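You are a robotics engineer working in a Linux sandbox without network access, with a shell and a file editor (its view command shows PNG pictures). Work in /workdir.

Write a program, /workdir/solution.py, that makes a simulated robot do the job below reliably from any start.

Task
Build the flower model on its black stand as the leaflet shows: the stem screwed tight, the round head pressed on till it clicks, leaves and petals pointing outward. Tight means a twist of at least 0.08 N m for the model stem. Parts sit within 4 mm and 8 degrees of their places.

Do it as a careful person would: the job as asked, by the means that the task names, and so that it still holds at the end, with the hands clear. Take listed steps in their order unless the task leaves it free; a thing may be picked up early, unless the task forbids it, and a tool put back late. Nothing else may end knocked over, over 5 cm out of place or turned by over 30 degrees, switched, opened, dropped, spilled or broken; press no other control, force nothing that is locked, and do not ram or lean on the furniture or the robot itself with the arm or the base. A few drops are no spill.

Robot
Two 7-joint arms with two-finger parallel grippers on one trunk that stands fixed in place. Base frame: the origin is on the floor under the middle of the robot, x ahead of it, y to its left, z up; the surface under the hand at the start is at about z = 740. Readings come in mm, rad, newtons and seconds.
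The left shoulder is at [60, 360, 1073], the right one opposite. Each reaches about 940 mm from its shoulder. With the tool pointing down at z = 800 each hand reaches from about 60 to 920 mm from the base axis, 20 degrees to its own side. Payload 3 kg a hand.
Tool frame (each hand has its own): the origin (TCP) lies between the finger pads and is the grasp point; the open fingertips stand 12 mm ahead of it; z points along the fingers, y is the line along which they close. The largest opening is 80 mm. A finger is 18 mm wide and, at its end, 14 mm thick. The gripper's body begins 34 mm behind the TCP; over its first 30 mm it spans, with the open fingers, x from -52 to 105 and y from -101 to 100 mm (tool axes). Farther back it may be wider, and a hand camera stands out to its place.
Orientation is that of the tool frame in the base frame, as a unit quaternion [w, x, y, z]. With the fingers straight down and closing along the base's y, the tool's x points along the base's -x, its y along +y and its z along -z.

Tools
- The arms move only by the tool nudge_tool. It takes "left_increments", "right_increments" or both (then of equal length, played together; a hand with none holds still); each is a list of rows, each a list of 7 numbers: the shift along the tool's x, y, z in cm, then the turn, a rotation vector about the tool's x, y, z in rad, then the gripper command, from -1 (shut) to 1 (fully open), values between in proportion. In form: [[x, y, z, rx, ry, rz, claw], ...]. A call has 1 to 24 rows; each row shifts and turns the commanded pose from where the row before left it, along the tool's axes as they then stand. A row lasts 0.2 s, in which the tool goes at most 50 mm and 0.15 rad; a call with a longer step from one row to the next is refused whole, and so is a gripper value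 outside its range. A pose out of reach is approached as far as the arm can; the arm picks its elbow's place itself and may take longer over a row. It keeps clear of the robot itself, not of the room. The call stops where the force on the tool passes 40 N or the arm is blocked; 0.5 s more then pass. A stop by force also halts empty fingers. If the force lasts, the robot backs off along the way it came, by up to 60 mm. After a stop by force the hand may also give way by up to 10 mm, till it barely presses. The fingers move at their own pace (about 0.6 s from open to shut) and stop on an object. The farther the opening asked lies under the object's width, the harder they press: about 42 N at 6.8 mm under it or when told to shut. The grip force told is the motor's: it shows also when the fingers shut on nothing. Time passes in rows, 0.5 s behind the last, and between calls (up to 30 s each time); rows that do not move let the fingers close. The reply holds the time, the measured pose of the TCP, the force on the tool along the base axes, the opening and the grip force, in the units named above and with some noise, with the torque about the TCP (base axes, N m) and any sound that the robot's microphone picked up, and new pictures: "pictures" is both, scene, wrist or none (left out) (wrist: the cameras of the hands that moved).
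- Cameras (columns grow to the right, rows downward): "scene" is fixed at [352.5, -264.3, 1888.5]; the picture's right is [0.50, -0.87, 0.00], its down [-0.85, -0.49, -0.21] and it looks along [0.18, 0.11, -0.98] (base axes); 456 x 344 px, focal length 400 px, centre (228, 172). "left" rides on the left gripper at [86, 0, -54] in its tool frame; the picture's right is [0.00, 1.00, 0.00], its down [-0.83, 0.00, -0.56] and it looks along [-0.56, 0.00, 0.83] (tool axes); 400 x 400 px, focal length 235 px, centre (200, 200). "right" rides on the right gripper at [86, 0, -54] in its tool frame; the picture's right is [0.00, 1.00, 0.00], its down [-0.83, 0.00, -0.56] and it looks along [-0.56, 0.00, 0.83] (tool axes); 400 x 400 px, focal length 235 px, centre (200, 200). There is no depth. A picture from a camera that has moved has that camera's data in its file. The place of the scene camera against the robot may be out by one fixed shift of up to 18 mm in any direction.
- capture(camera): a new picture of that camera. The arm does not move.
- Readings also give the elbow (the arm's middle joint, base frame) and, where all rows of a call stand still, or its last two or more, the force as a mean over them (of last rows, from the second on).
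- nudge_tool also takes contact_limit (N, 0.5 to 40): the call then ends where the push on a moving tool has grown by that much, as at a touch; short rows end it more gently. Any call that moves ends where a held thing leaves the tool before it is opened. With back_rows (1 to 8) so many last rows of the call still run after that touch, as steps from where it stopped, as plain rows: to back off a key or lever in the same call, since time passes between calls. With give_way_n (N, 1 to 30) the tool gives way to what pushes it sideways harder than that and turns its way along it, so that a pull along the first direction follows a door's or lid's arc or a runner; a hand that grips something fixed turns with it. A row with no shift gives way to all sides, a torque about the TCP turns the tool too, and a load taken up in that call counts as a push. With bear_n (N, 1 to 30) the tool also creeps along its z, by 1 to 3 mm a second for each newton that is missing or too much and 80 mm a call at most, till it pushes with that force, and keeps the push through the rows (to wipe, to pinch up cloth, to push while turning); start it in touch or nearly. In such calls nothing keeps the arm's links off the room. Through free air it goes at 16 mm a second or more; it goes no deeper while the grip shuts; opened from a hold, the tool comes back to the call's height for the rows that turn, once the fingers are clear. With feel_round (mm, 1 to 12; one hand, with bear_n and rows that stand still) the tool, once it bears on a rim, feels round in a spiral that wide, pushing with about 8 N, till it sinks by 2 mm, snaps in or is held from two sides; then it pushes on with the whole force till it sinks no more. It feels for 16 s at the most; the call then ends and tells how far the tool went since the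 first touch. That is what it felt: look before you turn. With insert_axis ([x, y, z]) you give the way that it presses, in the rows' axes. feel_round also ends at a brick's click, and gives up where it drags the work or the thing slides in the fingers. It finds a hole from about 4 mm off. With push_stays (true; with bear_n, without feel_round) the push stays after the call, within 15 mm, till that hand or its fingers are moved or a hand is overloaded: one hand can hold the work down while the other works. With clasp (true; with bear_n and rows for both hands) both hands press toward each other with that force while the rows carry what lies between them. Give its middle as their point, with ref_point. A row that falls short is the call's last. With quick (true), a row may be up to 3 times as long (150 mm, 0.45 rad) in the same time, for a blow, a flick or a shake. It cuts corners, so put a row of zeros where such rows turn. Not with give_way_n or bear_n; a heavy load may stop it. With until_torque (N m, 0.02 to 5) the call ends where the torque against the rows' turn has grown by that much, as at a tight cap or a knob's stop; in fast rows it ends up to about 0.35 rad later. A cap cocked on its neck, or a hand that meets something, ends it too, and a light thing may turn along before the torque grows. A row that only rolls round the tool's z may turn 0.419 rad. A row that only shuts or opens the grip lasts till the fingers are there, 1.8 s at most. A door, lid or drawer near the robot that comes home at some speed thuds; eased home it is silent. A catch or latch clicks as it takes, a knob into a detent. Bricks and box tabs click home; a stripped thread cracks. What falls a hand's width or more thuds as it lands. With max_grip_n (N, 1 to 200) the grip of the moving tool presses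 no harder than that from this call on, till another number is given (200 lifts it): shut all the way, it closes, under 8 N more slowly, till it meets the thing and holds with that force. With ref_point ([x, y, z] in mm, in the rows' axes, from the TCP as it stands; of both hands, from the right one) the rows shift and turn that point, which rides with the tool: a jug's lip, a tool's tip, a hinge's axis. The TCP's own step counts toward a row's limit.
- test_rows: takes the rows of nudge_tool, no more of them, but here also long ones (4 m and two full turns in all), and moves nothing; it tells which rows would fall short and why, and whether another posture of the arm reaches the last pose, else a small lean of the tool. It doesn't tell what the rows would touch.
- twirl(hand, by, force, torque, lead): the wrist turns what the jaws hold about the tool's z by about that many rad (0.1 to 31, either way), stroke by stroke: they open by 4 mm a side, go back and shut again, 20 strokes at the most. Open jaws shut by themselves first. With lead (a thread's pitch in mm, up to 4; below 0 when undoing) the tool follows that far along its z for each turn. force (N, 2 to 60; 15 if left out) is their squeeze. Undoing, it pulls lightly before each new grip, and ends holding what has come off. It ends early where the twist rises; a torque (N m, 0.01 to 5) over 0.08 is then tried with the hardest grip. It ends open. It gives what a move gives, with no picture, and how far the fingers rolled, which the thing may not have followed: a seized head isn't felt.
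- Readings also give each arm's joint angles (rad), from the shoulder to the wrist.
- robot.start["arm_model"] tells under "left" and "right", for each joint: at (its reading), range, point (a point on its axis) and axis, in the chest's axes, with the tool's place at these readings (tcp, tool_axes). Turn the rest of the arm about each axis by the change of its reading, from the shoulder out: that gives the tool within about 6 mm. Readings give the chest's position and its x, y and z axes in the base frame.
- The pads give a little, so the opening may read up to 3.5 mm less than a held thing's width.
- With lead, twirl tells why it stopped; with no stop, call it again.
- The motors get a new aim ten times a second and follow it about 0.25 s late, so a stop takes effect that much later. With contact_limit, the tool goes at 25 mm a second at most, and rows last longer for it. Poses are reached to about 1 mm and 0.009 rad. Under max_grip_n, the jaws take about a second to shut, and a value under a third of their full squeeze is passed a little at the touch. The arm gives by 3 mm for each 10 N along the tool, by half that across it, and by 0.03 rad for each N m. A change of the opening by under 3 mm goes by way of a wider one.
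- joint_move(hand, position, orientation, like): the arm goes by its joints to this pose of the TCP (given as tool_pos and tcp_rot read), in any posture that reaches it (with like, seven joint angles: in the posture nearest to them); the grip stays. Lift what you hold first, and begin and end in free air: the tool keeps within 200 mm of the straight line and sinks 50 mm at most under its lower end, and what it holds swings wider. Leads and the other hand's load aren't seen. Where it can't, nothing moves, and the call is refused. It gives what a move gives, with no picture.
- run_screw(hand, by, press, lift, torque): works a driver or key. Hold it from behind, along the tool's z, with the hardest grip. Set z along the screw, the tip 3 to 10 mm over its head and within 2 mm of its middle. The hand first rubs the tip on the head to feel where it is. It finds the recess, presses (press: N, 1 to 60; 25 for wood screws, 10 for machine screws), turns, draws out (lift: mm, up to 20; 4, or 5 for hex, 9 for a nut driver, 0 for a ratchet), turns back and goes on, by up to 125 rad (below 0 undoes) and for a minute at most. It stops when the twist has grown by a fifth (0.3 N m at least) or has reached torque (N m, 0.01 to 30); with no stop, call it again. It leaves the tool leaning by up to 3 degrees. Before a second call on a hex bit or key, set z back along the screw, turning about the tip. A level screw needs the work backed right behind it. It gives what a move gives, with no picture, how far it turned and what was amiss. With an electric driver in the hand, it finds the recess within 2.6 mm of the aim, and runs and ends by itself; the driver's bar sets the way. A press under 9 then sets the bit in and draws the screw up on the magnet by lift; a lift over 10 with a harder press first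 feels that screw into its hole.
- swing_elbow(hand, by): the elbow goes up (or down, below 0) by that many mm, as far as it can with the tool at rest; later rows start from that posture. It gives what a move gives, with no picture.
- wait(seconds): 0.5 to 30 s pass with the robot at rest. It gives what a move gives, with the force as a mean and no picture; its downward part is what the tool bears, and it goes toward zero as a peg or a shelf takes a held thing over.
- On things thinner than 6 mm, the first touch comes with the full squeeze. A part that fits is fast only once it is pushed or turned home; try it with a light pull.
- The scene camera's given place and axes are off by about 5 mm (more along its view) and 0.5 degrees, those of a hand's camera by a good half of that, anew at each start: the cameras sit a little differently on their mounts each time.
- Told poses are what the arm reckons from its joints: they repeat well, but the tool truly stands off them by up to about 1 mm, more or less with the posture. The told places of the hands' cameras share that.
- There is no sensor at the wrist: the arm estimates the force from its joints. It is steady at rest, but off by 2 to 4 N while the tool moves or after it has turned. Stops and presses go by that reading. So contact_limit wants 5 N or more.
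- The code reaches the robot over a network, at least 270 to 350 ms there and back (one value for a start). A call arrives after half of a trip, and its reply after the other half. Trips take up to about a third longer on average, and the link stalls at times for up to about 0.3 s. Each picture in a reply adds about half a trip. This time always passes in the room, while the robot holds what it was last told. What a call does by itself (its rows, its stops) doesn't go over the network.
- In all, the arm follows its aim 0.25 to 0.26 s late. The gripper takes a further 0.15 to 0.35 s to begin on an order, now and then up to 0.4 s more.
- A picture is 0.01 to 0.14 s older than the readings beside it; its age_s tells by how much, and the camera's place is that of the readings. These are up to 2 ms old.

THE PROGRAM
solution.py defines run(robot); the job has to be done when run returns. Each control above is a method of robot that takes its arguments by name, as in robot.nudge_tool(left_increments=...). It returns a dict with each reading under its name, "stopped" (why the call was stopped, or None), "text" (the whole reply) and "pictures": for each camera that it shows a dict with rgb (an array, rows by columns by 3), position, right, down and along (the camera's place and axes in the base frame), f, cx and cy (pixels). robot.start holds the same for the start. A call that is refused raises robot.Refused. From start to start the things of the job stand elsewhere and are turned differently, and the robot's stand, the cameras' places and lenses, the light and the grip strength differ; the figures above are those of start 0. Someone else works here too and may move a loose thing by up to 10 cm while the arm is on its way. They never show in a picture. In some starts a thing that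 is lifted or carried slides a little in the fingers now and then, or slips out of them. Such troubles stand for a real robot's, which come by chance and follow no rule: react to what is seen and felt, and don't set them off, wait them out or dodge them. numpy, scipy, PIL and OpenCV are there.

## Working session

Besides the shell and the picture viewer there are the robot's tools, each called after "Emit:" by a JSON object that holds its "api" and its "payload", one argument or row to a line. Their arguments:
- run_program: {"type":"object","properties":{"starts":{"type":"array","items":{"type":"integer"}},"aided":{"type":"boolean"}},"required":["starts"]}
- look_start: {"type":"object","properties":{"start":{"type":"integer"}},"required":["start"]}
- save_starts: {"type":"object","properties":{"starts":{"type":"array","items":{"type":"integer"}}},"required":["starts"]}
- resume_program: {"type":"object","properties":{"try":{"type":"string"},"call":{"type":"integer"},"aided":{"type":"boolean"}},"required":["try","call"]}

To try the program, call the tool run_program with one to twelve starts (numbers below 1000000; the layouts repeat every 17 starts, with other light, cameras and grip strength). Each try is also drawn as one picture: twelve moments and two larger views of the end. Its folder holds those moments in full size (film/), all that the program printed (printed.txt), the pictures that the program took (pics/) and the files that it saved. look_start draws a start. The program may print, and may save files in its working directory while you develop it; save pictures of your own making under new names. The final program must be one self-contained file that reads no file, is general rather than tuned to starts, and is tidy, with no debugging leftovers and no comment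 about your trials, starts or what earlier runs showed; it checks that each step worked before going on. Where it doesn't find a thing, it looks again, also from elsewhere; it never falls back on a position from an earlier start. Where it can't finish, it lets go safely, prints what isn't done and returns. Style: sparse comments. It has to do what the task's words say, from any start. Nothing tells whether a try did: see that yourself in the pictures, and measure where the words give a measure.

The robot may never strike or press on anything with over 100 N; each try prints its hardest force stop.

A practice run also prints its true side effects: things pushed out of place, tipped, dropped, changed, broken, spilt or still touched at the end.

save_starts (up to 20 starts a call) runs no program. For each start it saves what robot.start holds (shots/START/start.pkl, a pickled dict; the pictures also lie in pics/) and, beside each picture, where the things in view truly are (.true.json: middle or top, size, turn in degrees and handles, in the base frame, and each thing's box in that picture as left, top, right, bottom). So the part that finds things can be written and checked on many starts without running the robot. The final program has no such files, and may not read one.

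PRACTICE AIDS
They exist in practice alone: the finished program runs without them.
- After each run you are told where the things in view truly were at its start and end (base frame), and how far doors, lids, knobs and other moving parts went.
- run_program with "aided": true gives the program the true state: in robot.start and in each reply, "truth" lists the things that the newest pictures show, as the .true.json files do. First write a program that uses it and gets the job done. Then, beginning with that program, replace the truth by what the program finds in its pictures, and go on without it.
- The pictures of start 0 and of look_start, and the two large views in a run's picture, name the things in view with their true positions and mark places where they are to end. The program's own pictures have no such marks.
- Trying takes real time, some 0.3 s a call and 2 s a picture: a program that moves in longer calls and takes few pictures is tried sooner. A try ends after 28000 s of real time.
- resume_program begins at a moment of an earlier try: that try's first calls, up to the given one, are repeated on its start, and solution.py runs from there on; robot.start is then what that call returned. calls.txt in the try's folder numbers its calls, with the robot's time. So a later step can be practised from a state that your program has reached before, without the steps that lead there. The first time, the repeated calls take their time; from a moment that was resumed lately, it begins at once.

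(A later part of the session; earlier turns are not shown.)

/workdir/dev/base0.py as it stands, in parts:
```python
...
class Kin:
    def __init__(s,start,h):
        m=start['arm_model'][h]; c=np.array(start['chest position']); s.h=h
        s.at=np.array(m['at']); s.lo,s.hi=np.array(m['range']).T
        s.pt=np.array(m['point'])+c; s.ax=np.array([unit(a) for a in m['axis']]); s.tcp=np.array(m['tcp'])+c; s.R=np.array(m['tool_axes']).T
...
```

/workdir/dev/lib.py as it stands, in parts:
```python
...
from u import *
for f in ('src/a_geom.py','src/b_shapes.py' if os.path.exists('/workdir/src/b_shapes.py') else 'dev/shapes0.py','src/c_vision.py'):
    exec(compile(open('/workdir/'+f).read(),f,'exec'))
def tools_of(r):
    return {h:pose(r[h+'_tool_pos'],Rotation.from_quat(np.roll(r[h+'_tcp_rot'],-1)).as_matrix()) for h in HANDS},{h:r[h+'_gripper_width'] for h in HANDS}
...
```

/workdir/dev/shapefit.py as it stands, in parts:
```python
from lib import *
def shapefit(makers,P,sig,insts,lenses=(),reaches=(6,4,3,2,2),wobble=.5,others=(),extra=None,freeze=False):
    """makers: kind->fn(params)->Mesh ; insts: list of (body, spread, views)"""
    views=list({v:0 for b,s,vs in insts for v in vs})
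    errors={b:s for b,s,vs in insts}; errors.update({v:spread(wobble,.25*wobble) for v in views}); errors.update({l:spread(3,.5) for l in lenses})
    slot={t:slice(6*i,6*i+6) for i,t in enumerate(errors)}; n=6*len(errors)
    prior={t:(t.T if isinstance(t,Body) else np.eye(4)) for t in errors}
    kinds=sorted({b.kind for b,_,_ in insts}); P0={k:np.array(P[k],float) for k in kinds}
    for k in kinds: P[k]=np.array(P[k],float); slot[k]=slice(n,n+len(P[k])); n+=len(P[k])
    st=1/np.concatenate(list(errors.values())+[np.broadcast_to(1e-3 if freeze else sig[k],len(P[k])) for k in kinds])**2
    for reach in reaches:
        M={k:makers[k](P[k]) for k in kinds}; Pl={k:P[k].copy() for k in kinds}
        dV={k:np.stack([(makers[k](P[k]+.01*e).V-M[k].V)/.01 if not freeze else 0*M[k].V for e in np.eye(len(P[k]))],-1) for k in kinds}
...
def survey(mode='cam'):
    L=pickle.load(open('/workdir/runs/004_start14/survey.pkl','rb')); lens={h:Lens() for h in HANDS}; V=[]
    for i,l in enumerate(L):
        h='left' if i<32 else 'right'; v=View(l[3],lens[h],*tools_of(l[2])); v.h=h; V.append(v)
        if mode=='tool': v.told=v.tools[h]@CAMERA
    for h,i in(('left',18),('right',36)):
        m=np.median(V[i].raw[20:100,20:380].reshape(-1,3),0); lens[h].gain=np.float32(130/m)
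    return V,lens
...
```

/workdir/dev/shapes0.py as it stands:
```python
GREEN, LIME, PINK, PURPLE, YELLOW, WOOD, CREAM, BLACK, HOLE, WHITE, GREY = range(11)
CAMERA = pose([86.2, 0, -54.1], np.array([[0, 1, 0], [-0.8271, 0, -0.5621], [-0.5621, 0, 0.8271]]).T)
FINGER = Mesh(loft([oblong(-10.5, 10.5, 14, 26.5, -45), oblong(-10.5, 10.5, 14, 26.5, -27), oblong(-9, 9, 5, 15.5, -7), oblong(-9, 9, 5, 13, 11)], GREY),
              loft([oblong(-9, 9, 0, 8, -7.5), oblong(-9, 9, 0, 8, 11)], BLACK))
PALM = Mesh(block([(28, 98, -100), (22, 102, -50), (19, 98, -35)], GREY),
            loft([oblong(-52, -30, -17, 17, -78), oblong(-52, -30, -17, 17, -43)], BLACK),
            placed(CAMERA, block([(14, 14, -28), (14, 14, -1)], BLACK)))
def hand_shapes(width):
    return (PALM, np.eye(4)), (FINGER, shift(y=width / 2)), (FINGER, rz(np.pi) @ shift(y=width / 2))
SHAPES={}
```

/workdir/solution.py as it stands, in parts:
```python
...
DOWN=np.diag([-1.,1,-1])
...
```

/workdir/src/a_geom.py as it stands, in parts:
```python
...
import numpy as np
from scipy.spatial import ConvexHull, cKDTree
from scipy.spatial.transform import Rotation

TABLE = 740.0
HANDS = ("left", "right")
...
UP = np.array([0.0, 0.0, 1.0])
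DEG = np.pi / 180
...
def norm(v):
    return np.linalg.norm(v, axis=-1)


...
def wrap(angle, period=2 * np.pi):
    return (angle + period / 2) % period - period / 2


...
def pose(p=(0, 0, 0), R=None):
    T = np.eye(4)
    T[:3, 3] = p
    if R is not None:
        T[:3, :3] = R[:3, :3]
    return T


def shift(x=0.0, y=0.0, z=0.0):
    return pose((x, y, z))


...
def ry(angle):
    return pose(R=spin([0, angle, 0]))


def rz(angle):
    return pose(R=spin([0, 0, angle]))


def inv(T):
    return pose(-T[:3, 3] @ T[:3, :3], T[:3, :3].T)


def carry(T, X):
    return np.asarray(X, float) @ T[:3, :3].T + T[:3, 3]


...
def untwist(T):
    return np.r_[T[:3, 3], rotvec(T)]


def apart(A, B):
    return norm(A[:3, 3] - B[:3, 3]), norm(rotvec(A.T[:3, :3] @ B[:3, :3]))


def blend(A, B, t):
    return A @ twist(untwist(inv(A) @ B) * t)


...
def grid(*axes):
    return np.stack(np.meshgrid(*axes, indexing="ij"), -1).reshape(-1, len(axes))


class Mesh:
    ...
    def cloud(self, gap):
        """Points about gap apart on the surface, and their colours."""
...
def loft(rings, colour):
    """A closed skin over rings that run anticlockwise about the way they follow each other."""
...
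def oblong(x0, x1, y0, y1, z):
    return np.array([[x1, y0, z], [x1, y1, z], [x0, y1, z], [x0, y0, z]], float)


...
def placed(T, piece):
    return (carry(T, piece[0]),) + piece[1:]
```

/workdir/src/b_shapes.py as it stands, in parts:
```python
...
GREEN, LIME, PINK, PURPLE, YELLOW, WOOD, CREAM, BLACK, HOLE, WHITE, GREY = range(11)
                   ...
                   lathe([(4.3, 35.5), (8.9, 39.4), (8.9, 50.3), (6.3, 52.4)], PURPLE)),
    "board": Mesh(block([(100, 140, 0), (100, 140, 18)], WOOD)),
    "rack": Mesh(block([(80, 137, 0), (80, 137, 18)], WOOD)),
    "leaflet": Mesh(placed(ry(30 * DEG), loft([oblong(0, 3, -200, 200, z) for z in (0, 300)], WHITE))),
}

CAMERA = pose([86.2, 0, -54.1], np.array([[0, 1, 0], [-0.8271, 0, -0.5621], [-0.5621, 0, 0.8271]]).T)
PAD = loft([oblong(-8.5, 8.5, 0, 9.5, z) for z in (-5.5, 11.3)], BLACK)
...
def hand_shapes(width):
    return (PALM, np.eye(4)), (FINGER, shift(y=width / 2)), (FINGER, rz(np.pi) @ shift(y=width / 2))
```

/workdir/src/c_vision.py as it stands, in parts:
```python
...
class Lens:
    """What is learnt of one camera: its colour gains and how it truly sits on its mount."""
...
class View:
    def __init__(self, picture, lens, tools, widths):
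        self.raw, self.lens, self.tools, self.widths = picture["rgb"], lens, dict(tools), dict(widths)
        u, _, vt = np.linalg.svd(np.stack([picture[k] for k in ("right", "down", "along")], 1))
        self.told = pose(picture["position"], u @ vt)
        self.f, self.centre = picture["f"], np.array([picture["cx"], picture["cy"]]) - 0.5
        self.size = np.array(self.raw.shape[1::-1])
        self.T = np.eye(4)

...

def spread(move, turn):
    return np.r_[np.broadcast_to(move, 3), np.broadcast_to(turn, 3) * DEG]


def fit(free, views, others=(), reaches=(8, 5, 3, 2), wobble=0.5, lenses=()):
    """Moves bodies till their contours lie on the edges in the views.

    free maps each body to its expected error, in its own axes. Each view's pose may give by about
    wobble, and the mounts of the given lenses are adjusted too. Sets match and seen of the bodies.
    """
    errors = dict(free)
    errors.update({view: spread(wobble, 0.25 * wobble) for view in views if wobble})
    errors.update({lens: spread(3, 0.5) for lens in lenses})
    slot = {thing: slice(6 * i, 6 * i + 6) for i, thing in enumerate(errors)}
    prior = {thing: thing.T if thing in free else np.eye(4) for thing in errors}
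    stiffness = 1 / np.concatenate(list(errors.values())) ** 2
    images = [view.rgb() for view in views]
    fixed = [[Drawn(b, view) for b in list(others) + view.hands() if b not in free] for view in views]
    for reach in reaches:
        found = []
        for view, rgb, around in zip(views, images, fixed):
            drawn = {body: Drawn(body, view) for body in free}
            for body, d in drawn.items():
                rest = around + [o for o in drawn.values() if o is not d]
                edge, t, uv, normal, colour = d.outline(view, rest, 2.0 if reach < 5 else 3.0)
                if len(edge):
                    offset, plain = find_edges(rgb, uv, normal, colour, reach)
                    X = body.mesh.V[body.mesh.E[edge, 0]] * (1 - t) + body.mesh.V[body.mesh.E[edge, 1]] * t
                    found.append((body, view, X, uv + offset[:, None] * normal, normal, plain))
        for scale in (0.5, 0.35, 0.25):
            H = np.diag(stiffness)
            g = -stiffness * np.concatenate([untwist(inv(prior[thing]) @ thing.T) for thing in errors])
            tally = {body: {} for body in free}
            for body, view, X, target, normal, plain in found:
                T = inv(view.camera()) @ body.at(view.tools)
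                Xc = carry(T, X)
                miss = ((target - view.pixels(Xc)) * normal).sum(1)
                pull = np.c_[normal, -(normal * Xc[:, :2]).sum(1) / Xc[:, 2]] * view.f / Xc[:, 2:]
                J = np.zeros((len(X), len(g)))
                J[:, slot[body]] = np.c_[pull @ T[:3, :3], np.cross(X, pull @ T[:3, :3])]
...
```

```bash
cd /workdir; python3 - <<'E'
import re
s=open('src/b_shapes.py').read()
s=s.replace('(100, 140, 0), (100, 140, 18)','(95, 135, 0), (95, 135, 18)').replace('(80, 137, 0), (80, 137, 18)','(80, 135, 0), (80, 135, 18)')
s=s.replace('placed(ry(30 * DEG), loft([oblong(0, 3, -200, 200, z) for z in (0, 300)], WHITE))','placed(shift(z=4) @ ry(30 * DEG), loft([oblong(0, 3, -210, 210, z) for z in (0, 297)], WHITE))')
open('src/b_shapes.py','w').write(s)
s=open('src/a_geom.py').read()
s=s.replace('from scipy.spatial.transform','from scipy.spatial.distance import cdist\nfrom scipy.spatial.transform')
open('src/a_geom.py','w').write(s)
s=open('src/c_vision.py').read()
s=s.replace('''def spread(move, turn):
    return np.r_[np.broadcast_to(move, 3), np.broadcast_to(turn, 3) * DEG]
''','''def spread(move, turn, frame=np.eye(4)):
    """The stiffness of a pose known to within move (mm) and turn (degrees) in a frame of its body."""
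    back = inv(frame)
    A = np.kron(np.eye(2), back[:3, :3])
    A[:3, 3:] = np.cross(back[:3, 3], back[:3, :3].T).T
    A /= np.r_[np.broadcast_to(move, 3), np.broadcast_to(turn, 3) * DEG][:, None]
    return A.T @ A
''')
s=s.replace("free maps each body to its expected error, in its own axes.","free maps each body to the spread of its pose.")
s=s.replace("stiffness = 1 / np.concatenate(list(errors.values())) ** 2","stiffness = block_diag(*errors.values())").replace("H = np.diag(stiffness)","H = stiffness.copy()").replace("g = -stiffness * np.conc","g = -stiffness @ np.conc")
s=s.replace('''    def __init__(self, picture, lens, tools, widths):''','''    def __init__(self, picture, lens, tools, widths, hand=None):''').replace('''        self.told = pose(picture["position"], u @ vt)
''','''        self.told = tools[hand] @ CAMERA if hand else pose(picture["position"], u @ vt)
        self.hand = hand
''')
open('src/c_vision.py','w').write(s)
s=open('src/a_geom.py').read()
s=s.replace('from scipy.spatial import','from scipy.linalg import block_diag\nfrom scipy.spatial import')
open('src/a_geom.py','w').write(s)
s=open('dev/shapefit.py').read()
s=s.replace("from lib import *","from lib import *\ndef dspread(move,turn): return np.r_[np.broadcast_to(move, 3), np.broadcast_to(turn, 3) * DEG]").replace(":spread(",":dspread(")
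open('dev/shapefit.py','w').write(s)
s=open('dev/lib.py').read()
s=s.replace("for f in ('src/a_geom.py','src/b_shapes.py' if os.path.exists('/workdir/src/b_shapes.py') else 'dev/shapes0.py','src/c_vision.py'):","for f in sorted('src/'+x for x in os.listdir('/workdir/src') if x.endswith('.py')):")
open('dev/lib.py','w').write(s)
s=open('src/b_shapes.py').read()
s=s.replace("CAMERA = pose([86.2, 0, -54.1], np.array([[0, 1, 0], [-0.8271, 0, -0.5621], [-0.5621, 0, 0.8271]]).T)","DOWN = ry(np.pi)\nCAMERA = shift(86.2, 0, -54.1) @ ry(-34.2 * DEG) @ rz(np.pi / 2)")
open('src/b_shapes.py','w').write(s)
E
cat > src/e_arms.py <<'E'
# ---------------------------------------------------------------- the arms and the room they need

class Arm:
    """Kinematics of one arm; the left one mirrors the right."""

    UPPER, FORE, WRIST = np.array([82.5, 0, 316]), np.array([-82.5, 0, 384]), np.array([-88.0, 0, 207])
    BALLS = np.array([65, 65, 65, 68, 68, 62, 62, 60, 50, 45, 55, 55, 55, 52, 50.0])

    def __init__(self, hand, start):
        model = start["arm_model"][hand]
        self.shoulder = np.add(model["point"][0], start["chest position"])
        self.low, self.high = np.transpose(model["range"])
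        self.side = np.sign(model["axis"][0][2])
        self.signs = np.array([self.side, 1] * 3 + [self.side])

    def forward(self, q):
        """The tool's pose, and the middles of the balls that cover the links."""
        a = q * self.signs
        upper = pose(self.shoulder) @ rz(a[0]) @ ry(a[1]) @ rz(a[2])
        elbow = upper @ pose(self.UPPER) @ ry(a[3])
        fore = elbow @ pose(self.FORE) @ rz(a[4])
        tool = fore @ ry(a[5]) @ pose(self.WRIST) @ rz(a[6])
        bulge = [(0, y * self.side, z) for y, z in
                 ((0, -324), (0, -254), (0, -184), (45, -124), (75, -64), (75, 0), (0, 0))]
        return tool, np.vstack([carry(upper, np.outer([120, 220, 300], UP)), carry(elbow, [(0, 55, 0), (0, -55, 0)]),
                                carry(fore, bulge), carry(tool, np.outer([-212, -165, -130], UP))])

    def postures(self, T, wall):
        """All sound joint angles for a tool pose, each with a cost."""
        last = np.arange(self.low[6] + 0.1, self.high[6] - 0.1, 0.035) * self.side
        last, branch = np.tile(last, 2), np.repeat([1, -1], len(last))
        R = T[:3, :3] @ Rotation.from_euler("z", -last[:, None]).as_matrix()
        wrist = T[:3, 3] - self.shoulder - R @ self.WRIST
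        a, b = norm(self.UPPER), norm(self.FORE)
        bend = (norm(wrist) ** 2 - a * a - b * b) / (2 * a * b)
        q4 = 0.467 + np.arccos(np.clip(bend, -1, 1))
        w4 = self.FORE + Rotation.from_euler("y", -q4[:, None]).apply(self.UPPER)
        w6 = np.einsum("nji,nj->ni", R, wrist)
        lean = w4[:, 2] / np.hypot(w6[:, 0], w6[:, 2])
        ok = (bend < 0.975) & (abs(lean) < 1)
        if not ok.any():
            return np.zeros((0, 7)), np.zeros(0)
        R, q4, w4, w6, last = R[ok], q4[ok], w4[ok], w6[ok], last[ok]
        q6 = wrap(branch[ok] * np.arccos(lean[ok]) - np.arctan2(w6[:, 0], w6[:, 2]))
        q5 = wrap(np.arctan2(0, w4[:, 0]) - np.arctan2(w6[:, 1], np.cos(q6) * w6[:, 0] + np.sin(q6) * w6[:, 2]))
        R = R @ Rotation.from_euler("YZY", -np.c_[q6, q5, q4]).as_matrix()
        flip = np.where(R[:, 2, 0] < 0, 1, -1)
        q = np.c_[np.arctan2(flip * R[:, 1, 2], flip * R[:, 0, 2]), flip * np.arccos(np.clip(R[:, 2, 2], -1, 1)),
                  np.arctan2(flip * R[:, 2, 1], -flip * R[:, 2, 0]), q4, q5, q6, last] * self.signs
        slack = np.minimum(q - self.low, self.high - q)
        room = wall - (self.shoulder[1] + R[:, 1] @ self.UPPER + 55 * abs(R[:, 1, 1]) + 68)
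        cost = (8 * R[:, 2, 1] ** 2 + 0.3 * q[:, 2] ** 2 + 0.25 * q[:, 4] ** 2 + 0.02 * (q[:, 6] + 0.8) ** 2
                + (np.maximum(0.45 - slack, 0) ** 2).sum(1) * 12 + np.maximum(1.2 - q4, 0) ** 2 * 8
                + np.maximum(1 - room / 60, 0) ** 2 * 3)
        ok = (slack.min(1) > 0.1) & (room > 12) & (abs(q[:, 4]) < 2) & (abs(R[:, 2, 1]) < 0.75)
        return q[ok], cost[ok]

    def follow(self, poses, wall, like=None):
        """The best postures for poses passed in one go, and their cost; None if there are none."""
        options = []
        for T in poses:
            options.append(self.postures(T, wall))
            if not len(options[-1][0]):
                return None
        chain, total = [options[0][0]], options[0][1]
        if like is not None:
            total = total + 50 * norm(chain[0] - like) ** 2
        for q, cost in options[1:]:
            gap = cdist(chain[-1], q)
            chain.append(q[gap.argmin(1)])
            total = total + cost[gap.argmin(1)] + np.where(gap.min(1) > 1.0, np.inf, 0)
        best = np.argmin(total)
        return ([q[best] for q in chain], total[best] / len(poses)) if np.isfinite(total[best]) else None


def boxes(*spans):
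    spans = np.array(spans, float).reshape(-1, 3, 2)
    return spans.mean(2), np.ptp(spans, axis=2) / 2


FINGER_BOXES = boxes((-9, 9, 0, 14.5, -6, 12), (-9.5, 9.5, 8, 20, -14, -6), (-10.5, 10.5, 10, 25.5, -36, -14))
PALM_BOXES = boxes((-19, 19, -101, 101, -44, -34), (-30, 30, -103, 103, -160, -44), (-52, -28, -18, 18, -81, -43),
                   (28, 85, -6, 6, -100, -68), (-48, 48, -48, 48, -260, -105))
CAMERA_BOXES = boxes((-18, 18, -12.5, 12.5, -27, 1))
CORNERS = grid([-1, 1], [-1, 1], [-1, 1])


def box_gap(X, middle, half):
    if not len(X):
        return np.inf
    d = abs(X[:, None] - middle) - half
    return (norm(np.maximum(d, 0)) + np.minimum(d.max(2), 0)).min()


def finger_gap(X, width):
    X = X[norm(X) < 100]
    return box_gap(np.c_[X[:, 0], abs(X[:, 1]) - width / 2, X[:, 2]], *FINGER_BOXES)


def palm_gap(X):
    X = X[(abs(X[:, 0] - 25) < 120) & (abs(X[:, 1]) < 140) & (X[:, 2] < 5)]
    return min(box_gap(X, *PALM_BOXES), box_gap(carry(inv(CAMERA), X), *CAMERA_BOXES))


def hand_corners(width):
    finger, palm, camera = [(middle[:, None] + half[:, None] * CORNERS).reshape(-1, 3)
                            for middle, half in (FINGER_BOXES, PALM_BOXES, CAMERA_BOXES)]
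    finger = finger + [0, width / 2, 0]
    return np.vstack([finger, finger * [1, -1, 1], palm, carry(CAMERA, camera)])


def arm_gap(one, other):
    """The least distance between two arms, each given as (tool pose, ball middles, opening)."""
    ends = []
    for tool, balls, width in (one, other):
        X = np.vstack([balls] + [carry(tool @ T, mesh.cloud(18)[0]) for mesh, T in hand_shapes(width)])
        ends.append((X, np.r_[Arm.BALLS, np.full(len(X) - len(balls), 3)]))
    (A, ra), (B, rb) = ends
    return (cdist(A, B) - ra[:, None] - rb).min()


class Room:
    """What a hand must keep clear of: the table, the wall on the left and the given bodies."""

    def __init__(self, bodies, wall):
        self.wall = wall
        X = np.vstack([np.zeros((1, 3))] + [carry(b.T, b.mesh.cloud(3 if b.mesh.radius < 80 else 6)[0])
                                            for b in bodies])
        self.X = X[X[:, 2] > TABLE + 1]
        self.tree = cKDTree(X)

    def hand_gap(self, T, width):
        corners = carry(T, hand_corners(width))
        low = corners[:, 2].min()
        X = carry(inv(T), self.X[self.X[:, 2] > low - 35])
        return min(low - TABLE, self.wall - corners[:, 1].max(), finger_gap(X, width), palm_gap(X), 35)

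    def link_gap(self, balls):
        return (np.minimum(self.tree.query(balls, distance_upper_bound=150)[0], self.wall - balls[:, 1])
                - Arm.BALLS).min()

    def body_gap(self, mesh, T):
        X = carry(T, mesh.cloud(5)[0])
        return min(self.tree.query(X, distance_upper_bound=60)[0].min(), self.wall - X[:, 1].max(), 60)


E
cat > src/f_robot.py <<'E'
# ---------------------------------------------------------------- driving the robot

class Trouble(Exception):
    """A step did not work; it may be tried again."""


class Driver:
    """Keeps the readings and the commanded poses, and turns poses into rows."""

    def __init__(self, robot):
        self.robot = robot
        self.arms = {h: Arm(h, robot.start) for h in HANDS}
        self.lenses = {name: Lens() for name in HANDS + ("scene",)}
        self.tools, self.widths, self.joints, self.forces = {}, {}, {}, {}
        self.read(robot.start)
        self.aims = dict(self.tools)
        self.openings = dict(self.widths)

    def read(self, reply):
        self.reply = reply
        for h in HANDS:
            R = Rotation.from_quat(np.roll(reply[h + "_tcp_rot"], -1)).as_matrix()
            self.tools[h] = pose(reply[h + "_tool_pos"], R)
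            self.widths[h] = reply[h + "_gripper_width"]
            self.joints[h] = np.array(reply[h + "_joint angles"])
            self.forces[h] = np.array(reply[h + "_ft_force"])

    def call(self, moved, control, **arguments):
        self.read(getattr(self.robot, control)(**arguments))
        if self.reply["stopped"] or control != "nudge_tool" or "bear_n" in arguments:
            self.aims[moved] = self.tools[moved]
        return not self.reply["stopped"]

    def view(self, camera, pictures=None):
        picture = (pictures or self.robot.capture(camera=camera)["pictures"])[camera]
        return View(picture, self.lenses[camera], self.tools, self.widths, camera if camera in HANDS else None)

    def line(self, hand, T, step=30.0, rest=0, **options):
        """Moves the commanded pose straight to T; False if the move was stopped."""
        start = self.aims[hand]
        length, angle = apart(start, T)
        n = max(int(np.ceil(max(length / step, angle / 0.13))), 1)
        marks = [blend(start, T, i / n) for i in range(n + 1)] + [T] * rest
        claw = float(np.clip(self.openings[hand] / 40 - 1, -1, 1))
        rows = [(untwist(inv(a) @ b) / [10, 10, 10, 1, 1, 1]).tolist() + [claw] for a, b in zip(marks, marks[1:])]
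        self.aims[hand] = T
        return all(self.call(hand, "nudge_tool", **{hand + "_increments": rows[i:i + 24]}, **options)
                   for i in range(0, len(rows), 24))

    def reach(self, hand, T, **options):
        """Like line, but makes up for how far the tool now stands off its commanded pose."""
        return self.line(hand, T @ inv(self.tools[hand]) @ self.aims[hand], **options)

    def jaws(self, hand, opening, **options):
        self.openings[hand] = opening
        return self.line(hand, self.aims[hand], **options)

    def swing(self, hand, q):
        T = self.arms[hand].forward(q)[0]
        quaternion = np.roll(Rotation.from_matrix(T[:3, :3]).as_quat(), 1)
        return self.call(hand, "joint_move", hand=hand, position=T[:3, 3].tolist(),
                         orientation=quaternion.tolist(), like=q.tolist())


E
cat > tmp/a.py <<'E'
import sys,time; sys.path.insert(0,'dev')
from lib import *
print(CAMERA)
L=pickle.load(open('runs/004_start14/survey.pkl','rb')); st=start(14); A={h:Arm(h,st) for h in HANDS}
for i in range(7,66,6):
    h='left' if i<32 else 'right'; q=np.array(L[i][2][h+'_joint angles']); T=tools_of(L[i][2])[0][h]
    t=time.time(); r=A[h].follow([T,shift(z=60)@T],550); t=time.time()-t
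    print(i,np.array(apart(A[h].forward(q)[0],T)),q,r and (r[0][0],round(r[1],2),np.array(apart(A[h].forward(r[0][0])[0],T))),round(t,4))
E
python3 tmp/a.py
```

```text
[[  0.    -0.83  -0.56  86.2 ]
 [  1.     0.     0.     0.  ]
 [  0.    -0.56   0.83 -54.1 ]
 [  0.     0.     0.     1.  ]]
7 [0.71 0.  ] [ 0.56  1.04  0.34  1.17 -0.42  1.61 -3.23] (array([ 0.76,  1.01,  0.04,  1.18, -0.18,  1.57, -3.34]), np.float64(0.39), array([0., 0.])) 0.0014
13 [0.73 0.  ] [ 0.89  0.65 -0.18  1.97 -0.35  0.47  1.57] (array([ 0.81,  0.64, -0.11,  1.96, -0.44,  0.49,  1.63]), np.float64(0.19), array([0., 0.])) 0.0012
19 [0.42 0.  ] [-0.31  0.6   0.19  1.69  0.52  1.07  0.97] (array([-0.  ,  0.61, -0.18,  1.67,  0.73,  1.16,  0.86]), np.float64(0.33), array([0., 0.])) 0.0008
25 [1.1 0. ] [ 0.58  0.78 -0.29  1.68  0.11  0.58  0.79] (array([ 0.31,  0.76,  0.  ,  1.68, -0.25,  0.59,  1.  ]), np.float64(0.08), array([0., 0.])) 0.0008
31 [0.91 0.  ] [ 1.21  0.54 -0.69  2.11  0.27  0.72  1.93] (array([ 1.27,  0.57, -0.76,  2.11,  0.34,  0.73,  1.88]), np.float64(2.27), array([0., 0.])) 0.001
37 [1. 0.] [ 0.29  0.33 -0.13  2.64 -0.23 -0.02  0.4 ] (array([ 0.32,  0.33, -0.13,  2.65, -0.15, -0.02,  0.34]), np.float64(0.12), array([0., 0.])) 0.0013
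43 [0.4 0. ] [ 0.16  0.87  0.06  1.37  0.07  0.88 -1.41] (array([ 0.22,  0.87, -0.01,  1.37,  0.14,  0.89, -1.45]), np.float64(0.02), array([0., 0.])) 0.0007
49 [0.73 0.  ] [ 0.15  0.72 -0.21  2.07 -0.47 -0.27 -2.62] (array([ 0.07,  0.7 , -0.04,  2.1 , -0.  , -0.26, -3.09]), np.float64(0.22), array([0., 0.])) 0.0014
55 [0.45 0.  ] [-0.24  0.53 -0.01  1.88 -0.05  0.91 -3.36] (array([-0.44,  0.54,  0.2 ,  1.88, -0.18,  0.92, -3.27]), np.float64(0.3), array([0., 0.])) 0.0007
61 [0.43 0.  ] [-0.17  0.91 -0.06  1.2  -0.08  1.61 -0.2 ] (array([-0.19,  0.91, -0.03,  1.2 , -0.1 ,  1.61, -0.19]), np.float64(0.01), array([0., 0.])) 0.0007
```

```bash
cd /workdir; cat > dev/rec.py <<'E'

import pickle, time, traceback
np.set_printoptions(precision=2, suppress=True, linewidth=200)
class Rec:
    def __init__(s, robot):
        s._r = robot; s.start = robot.start; s.Refused = robot.Refused; s.log = [('start', {}, robot.start)]
    def __getattr__(s, name):
        def f(**k):
            try: r = getattr(s._r, name)(**k)
            except s.Refused as e:
                s.log.append((name, k, str(e))); print('REFUSED', len(s.log) - 1, name, e); raise
            s.log.append((name, k, r))
            if r.get('stopped'): print('   STOP', len(s.log) - 1, r['stopped'][:150])
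            for key in r:
                if 'sound' in key or 'heard' in key: print('   SOUND', len(s.log) - 1, key, r[key])
            return r
        return f
    def save(s): pickle.dump(s.log, open('log.pkl', 'wb'))
E
cat > tmp/run_survey.py <<'E'
def sight(eye, heading, dip):
    return pose(eye) @ rz(heading) @ ry(dip - 55.8 * DEG) @ DOWN @ pose(-CAMERA[:3, 3])
def run(robot):
    robot=Rec(robot); d=Driver(robot); t0=time.time()
    for h,ys in(('left',(30,270)),('right',(-220,-480))):
        for x,y,dip in((620,ys[0],62),(620,ys[1],62),(340,ys[0],75),(340,ys[1],75)):
            r=d.arms[h].follow([sight((x,y,1060),0,dip*DEG)],505); d.swing(h,r[0][0]); d.view(h)
    if CAL:
        st=[t for t in robot.start['truth'] if t['name']=='model stand'][0]; c=np.array(st['centre'])
        for h in HANDS:
            home=d.joints[h]; Q=[]
            for az in range(0,360,60):
                a=(rz(az*DEG)@ry(55.8*DEG))[:3,0]; r=d.arms[h].follow([sight(c-a*215,az*DEG,55.8*DEG)],505)
                if r and r[1]<1: Q.append(r[0][0])
            for q in sorted(Q,key=lambda q:q[6]):
                d.swing(h,q); d.view(h)
            print(d.joints[h]-q,d.reply['time'])
            d.swing(h,home)
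    robot.save(); print(t0,time.time()-t0)
E
(cat src/*.py dev/rec.py tmp/run_survey.py; echo "CAL=True") > solution.py
```

```text
(no output)
```

Emit:
{"api": "run_program", "payload": {
  "starts": [14,0,3,15],
  "aided": true
}}

```text
start 14: the program ran to its end; ended at 71 s after 42 calls; force stops 0; side effects: none; picture: runs/005_start14/film.png
truly, at the start (base frame, mm): model stand middle [519.0, -47.0, 757.0], turned 30.0 degrees; model leaf middle [709.0, 358.0, 743.0], turned -92.0 degrees; model leaf middle [329.0, 23.0, 743.0], turned 121.0 degrees; sepal ring middle [761.0, -339.0, 752.0], turned 107.0 degrees; seed pod middle [477.0, -274.0, 760.0], turned -55.0 degrees; model petal middle [521.0, 334.0, 744.0], turned -132.0 degrees; model petal middle [734.0, 154.0, 744.0], turned -107.0 degrees; model petal middle [573.0, 175.0, 780.0], turned 0.0 degrees; model petal middle [573.0, 105.0, 780.0], turned 0.0 degrees; model petal middle [771.0, -50.0, 744.0], turned -53.0 degrees; model stamen middle [553.0, -296.0, 787.0], turned -92.0 degrees; model stamen middle [551.0, -340.0, 787.0], turned -92.0 degrees; model stamen middle [549.0, -384.0, 787.0], turned -92.0 degrees; model stamen middle [547.0, -428.0, 787.0], turned -92.0 degrees; model stamen middle [545.0, -472.0, 787.0], turned -92.0 degrees; model stigma middle [687.0, -208.0, 748.0], turned 131.0 degrees
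truly, at the end (base frame, mm): model stand middle [519.0, -47.0, 757.0], turned 30.0 degrees; model leaf middle [709.0, 358.0, 743.0], turned -92.0 degrees; model leaf middle [329.0, 23.0, 743.0], turned 121.0 degrees; sepal ring middle [761.0, -339.0, 752.0], turned 107.0 degrees; seed pod middle [477.0, -274.0, 760.0], turned -55.0 degrees; model petal middle [521.0, 334.0, 744.0], turned -132.0 degrees; model petal middle [734.0, 154.0, 744.0], turned -107.0 degrees; model petal middle [573.0, 175.0, 780.0], turned 0.0 degrees; model petal middle [573.0, 105.0, 780.0], turned 0.0 degrees; model petal middle [771.0, -50.0, 744.0], turned -53.0 degrees; model stamen middle [549.0, -384.0, 787.0], turned -92.0 degrees; model stamen middle [547.0, -428.0, 787.0], turned -92.0 degrees; model stamen middle [545.0, -472.0, 787.0], turned -92.0 degrees; model stem middle [786.0, -215.0, 794.0], turned 110.0 degrees; flower head middle [642.0, -519.0, 786.0], turned -119.0 degrees; petal board middle [590.0, 210.0, 749.0], turned -90.0 degrees
[-0.02 -0.    0.02 -0.   -0.01  0.    0.  ] 43.5
[-0.01 -0.    0.01  0.    0.   -0.    0.  ] 66.8
1797978741.9886591 69.59583640098572

start 0: the program ran to its end; ended at 70 s after 40 calls; force stops 0; side effects: none; picture: runs/005_start0/film.png
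truly, at the start (base frame, mm): model stand middle [609.0, -90.0, 757.0], turned -90.0 degrees; model leaf middle [736.0, 378.0, 743.0], turned -97.0 degrees; model leaf middle [566.0, 341.0, 751.0], turned -77.0 degrees; sepal ring middle [717.0, -401.0, 766.0], turned 0.0 degrees; seed pod middle [612.0, -492.0, 778.0], turned -27.0 degrees; model petal middle [387.0, 90.0, 744.0], turned 80.0 degrees; model petal middle [774.0, -15.0, 744.0], turned -91.0 degrees; model petal middle [452.0, -41.0, 744.0], turned -129.0 degrees; model petal middle [515.0, 95.0, 753.0], turned 53.0 degrees; model petal middle [771.0, 66.0, 744.0], turned 177.0 degrees; model stamen middle [591.0, -245.0, 787.0], turned -100.0 degrees; model stamen middle [583.0, -288.0, 787.0], turned -100.0 degrees; model stamen middle [575.0, -332.0, 787.0], turned -101.0 degrees; model stamen middle [567.0, -375.0, 787.0], turned -101.0 degrees; model stamen middle [559.0, -418.0, 787.0], turned -101.0 degrees; model stigma middle [685.0, -567.0, 748.0], turned -61.0 degrees
truly, at the end (base frame, mm): model stand middle [609.0, -90.0, 757.0], turned -90.0 degrees; model leaf middle [736.0, 378.0, 743.0], turned -97.0 degrees; model leaf middle [566.0, 341.0, 751.0], turned -77.0 degrees; sepal ring middle [717.0, -401.0, 766.0], turned 0.0 degrees; seed pod middle [612.0, -492.0, 778.0], turned -27.0 degrees; model petal middle [387.0, 90.0, 744.0], turned 80.0 degrees; model petal middle [774.0, -15.0, 744.0], turned -91.0 degrees; model petal middle [452.0, -41.0, 744.0], turned -129.0 degrees; model petal middle [515.0, 95.0, 753.0], turned 53.0 degrees; model petal middle [771.0, 66.0, 744.0], turned 177.0 degrees; model stamen middle [591.0, -245.0, 787.0], turned -100.0 degrees;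 model stamen middle [575.0, -332.0, 787.0], turned -101.0 degrees; model stamen middle [567.0, -375.0, 787.0], turned -101.0 degrees; model stamen middle [559.0, -418.0, 787.0], turned -101.0 degrees; model stigma middle [685.0, -567.0, 748.0], turned -61.0 degrees; model stem middle [802.0, -310.0, 750.0], turned 45.0 degrees
[ 0.   -0.   -0.    0.    0.01 -0.01 -0.  ] 44.5
[ 0.02 -0.   -0.02  0.    0.01 -0.    0.  ] 65.2
1797978741.9826758 66.39943861961365

start 3: the program ran to its end; ended at 63 s after 40 calls; force stops 0; side effects: none; picture: runs/005_start3/film.png
truly, at the start (base frame, mm): model stand middle [608.0, -135.0, 757.0], turned -97.0 degrees; model leaf middle [741.0, 335.0, 743.0], turned -178.0 degrees; model leaf middle [680.0, 71.0, 743.0], turned -84.0 degrees; sepal ring middle [751.0, -347.0, 750.0], turned 137.0 degrees; seed pod middle [662.0, -560.0, 760.0], turned -133.0 degrees; model petal middle [622.0, 395.0, 744.0], turned -126.0 degrees; model petal middle [817.0, 166.0, 744.0], turned -163.0 degrees; model petal middle [463.0, 164.0, 753.0], turned 5.0 degrees; model petal middle [436.0, -126.0, 744.0], turned 46.0 degrees; model petal middle [440.0, 18.0, 744.0], turned -176.0 degrees; model stamen middle [529.0, -280.0, 787.0], turned -90.0 degrees; model stamen middle [529.0, -324.0, 787.0], turned -90.0 degrees; model stamen middle [529.0, -368.0, 787.0], turned -90.0 degrees; model stamen middle [529.0, -412.0, 787.0], turned -90.0 degrees; model stamen middle [529.0, -456.0, 787.0], turned -90.0 degrees; model stigma middle [457.0, -245.0, 748.0], turned 14.0 degrees
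truly, at the end (base frame, mm): model stand middle [608.0, -135.0, 757.0], turned -97.0 degrees; model leaf middle [741.0, 335.0, 743.0], turned -178.0 degrees; model leaf middle [680.0, 71.0, 743.0], turned -84.0 degrees; sepal ring middle [751.0, -347.0, 750.0], turned 137.0 degrees; seed pod middle [662.0, -560.0, 760.0], turned -133.0 degrees; model petal middle [622.0, 395.0, 744.0], turned -126.0 degrees; model petal middle [817.0, 166.0, 744.0], turned -163.0 degrees; model petal middle [463.0, 164.0, 753.0], turned 5.0 degrees; model petal middle [436.0, -126.0, 744.0], turned 46.0 degrees; model petal middle [440.0, 18.0, 744.0], turned -176.0 degrees; model stamen middle [529.0, -280.0, 787.0], turned -90.0 degrees; model stamen middle [529.0, -324.0, 787.0], turned -90.0 degrees; model stamen middle [529.0, -368.0, 787.0], turned -90.0 degrees; model stamen middle [529.0, -412.0, 787.0], turned -90.0 degrees; model stamen middle [529.0, -456.0, 787.0], turned -90.0 degrees; model stigma middle [457.0, -245.0, 748.0], turned 14.0 degrees
[ 0.  0. -0. -0.  0.  0.  0.] 40.2
[ 0.    0.   -0.   -0.    0.01  0.   -0.  ] 59.5
1797978742.1248634 67.05613327026367

start 15: the program ran to its end; ended at 70 s after 40 calls; force stops 0; side effects: none; picture: runs/005_start15/film.png
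truly, at the start (base frame, mm): model stand middle [592.0, -58.0, 757.0], turned 6.0 degrees; model leaf middle [454.0, 157.0, 743.0], turned -67.0 degrees; model leaf middle [596.0, 408.0, 743.0], turned 137.0 degrees; sepal ring middle [726.0, -319.0, 759.0], turned -103.0 degrees; seed pod middle [686.0, -466.0, 778.0], turned -17.0 degrees; model petal middle [754.0, 346.0, 744.0], turned 106.0 degrees; model petal middle [773.0, 209.0, 744.0], turned 26.0 degrees; model petal middle [748.0, 67.0, 744.0], turned -77.0 degrees; model petal middle [774.0, -121.0, 744.0], turned -16.0 degrees; model petal middle [392.0, -110.0, 744.0], turned 71.0 degrees; model stamen middle [537.0, -286.0, 787.0], turned -87.0 degrees; model stamen middle [539.0, -329.0, 787.0], turned -87.0 degrees; model stamen middle [542.0, -373.0, 787.0], turned -87.0 degrees; model stamen middle [544.0, -417.0, 787.0], turned -87.0 degrees; model stamen middle [546.0, -461.0, 787.0], turned -87.0 degrees; model stigma middle [379.0, -436.0, 748.0], turned 7.0 degrees
truly, at the end (base frame, mm): model stand middle [592.0, -58.0, 757.0], turned 6.0 degrees; model leaf middle [454.0, 157.0, 743.0], turned -67.0 degrees; model leaf middle [596.0, 408.0, 743.0], turned 137.0 degrees; sepal ring middle [726.0, -319.0, 759.0], turned -103.0 degrees; seed pod middle [686.0, -466.0, 778.0], turned -17.0 degrees; model petal middle [754.0, 346.0, 744.0], turned 106.0 degrees; model petal middle [773.0, 209.0, 744.0], turned 26.0 degrees; model petal middle [748.0, 67.0, 744.0], turned -77.0 degrees; model petal middle [774.0, -121.0, 744.0], turned -16.0 degrees; model petal middle [392.0, -110.0, 744.0], turned 71.0 degrees; model stamen middle [537.0, -286.0, 787.0], turned -87.0 degrees;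 model stamen middle [539.0, -329.0, 787.0], turned -87.0 degrees; model stamen middle [542.0, -373.0, 787.0], turned -87.0 degrees; model stamen middle [544.0, -417.0, 787.0], turned -87.0 degrees; model stamen middle [546.0, -461.0, 787.0], turned -87.0 degrees; model stigma middle [379.0, -436.0, 748.0], turned 7.0 degrees
[-0.    0.    0.   -0.    0.    0.01 -0.  ] 44.8
[ 0.01  0.   -0.01 -0.    0.    0.01  0.  ] 65.7
1797978742.0545142 66.10382652282715
```

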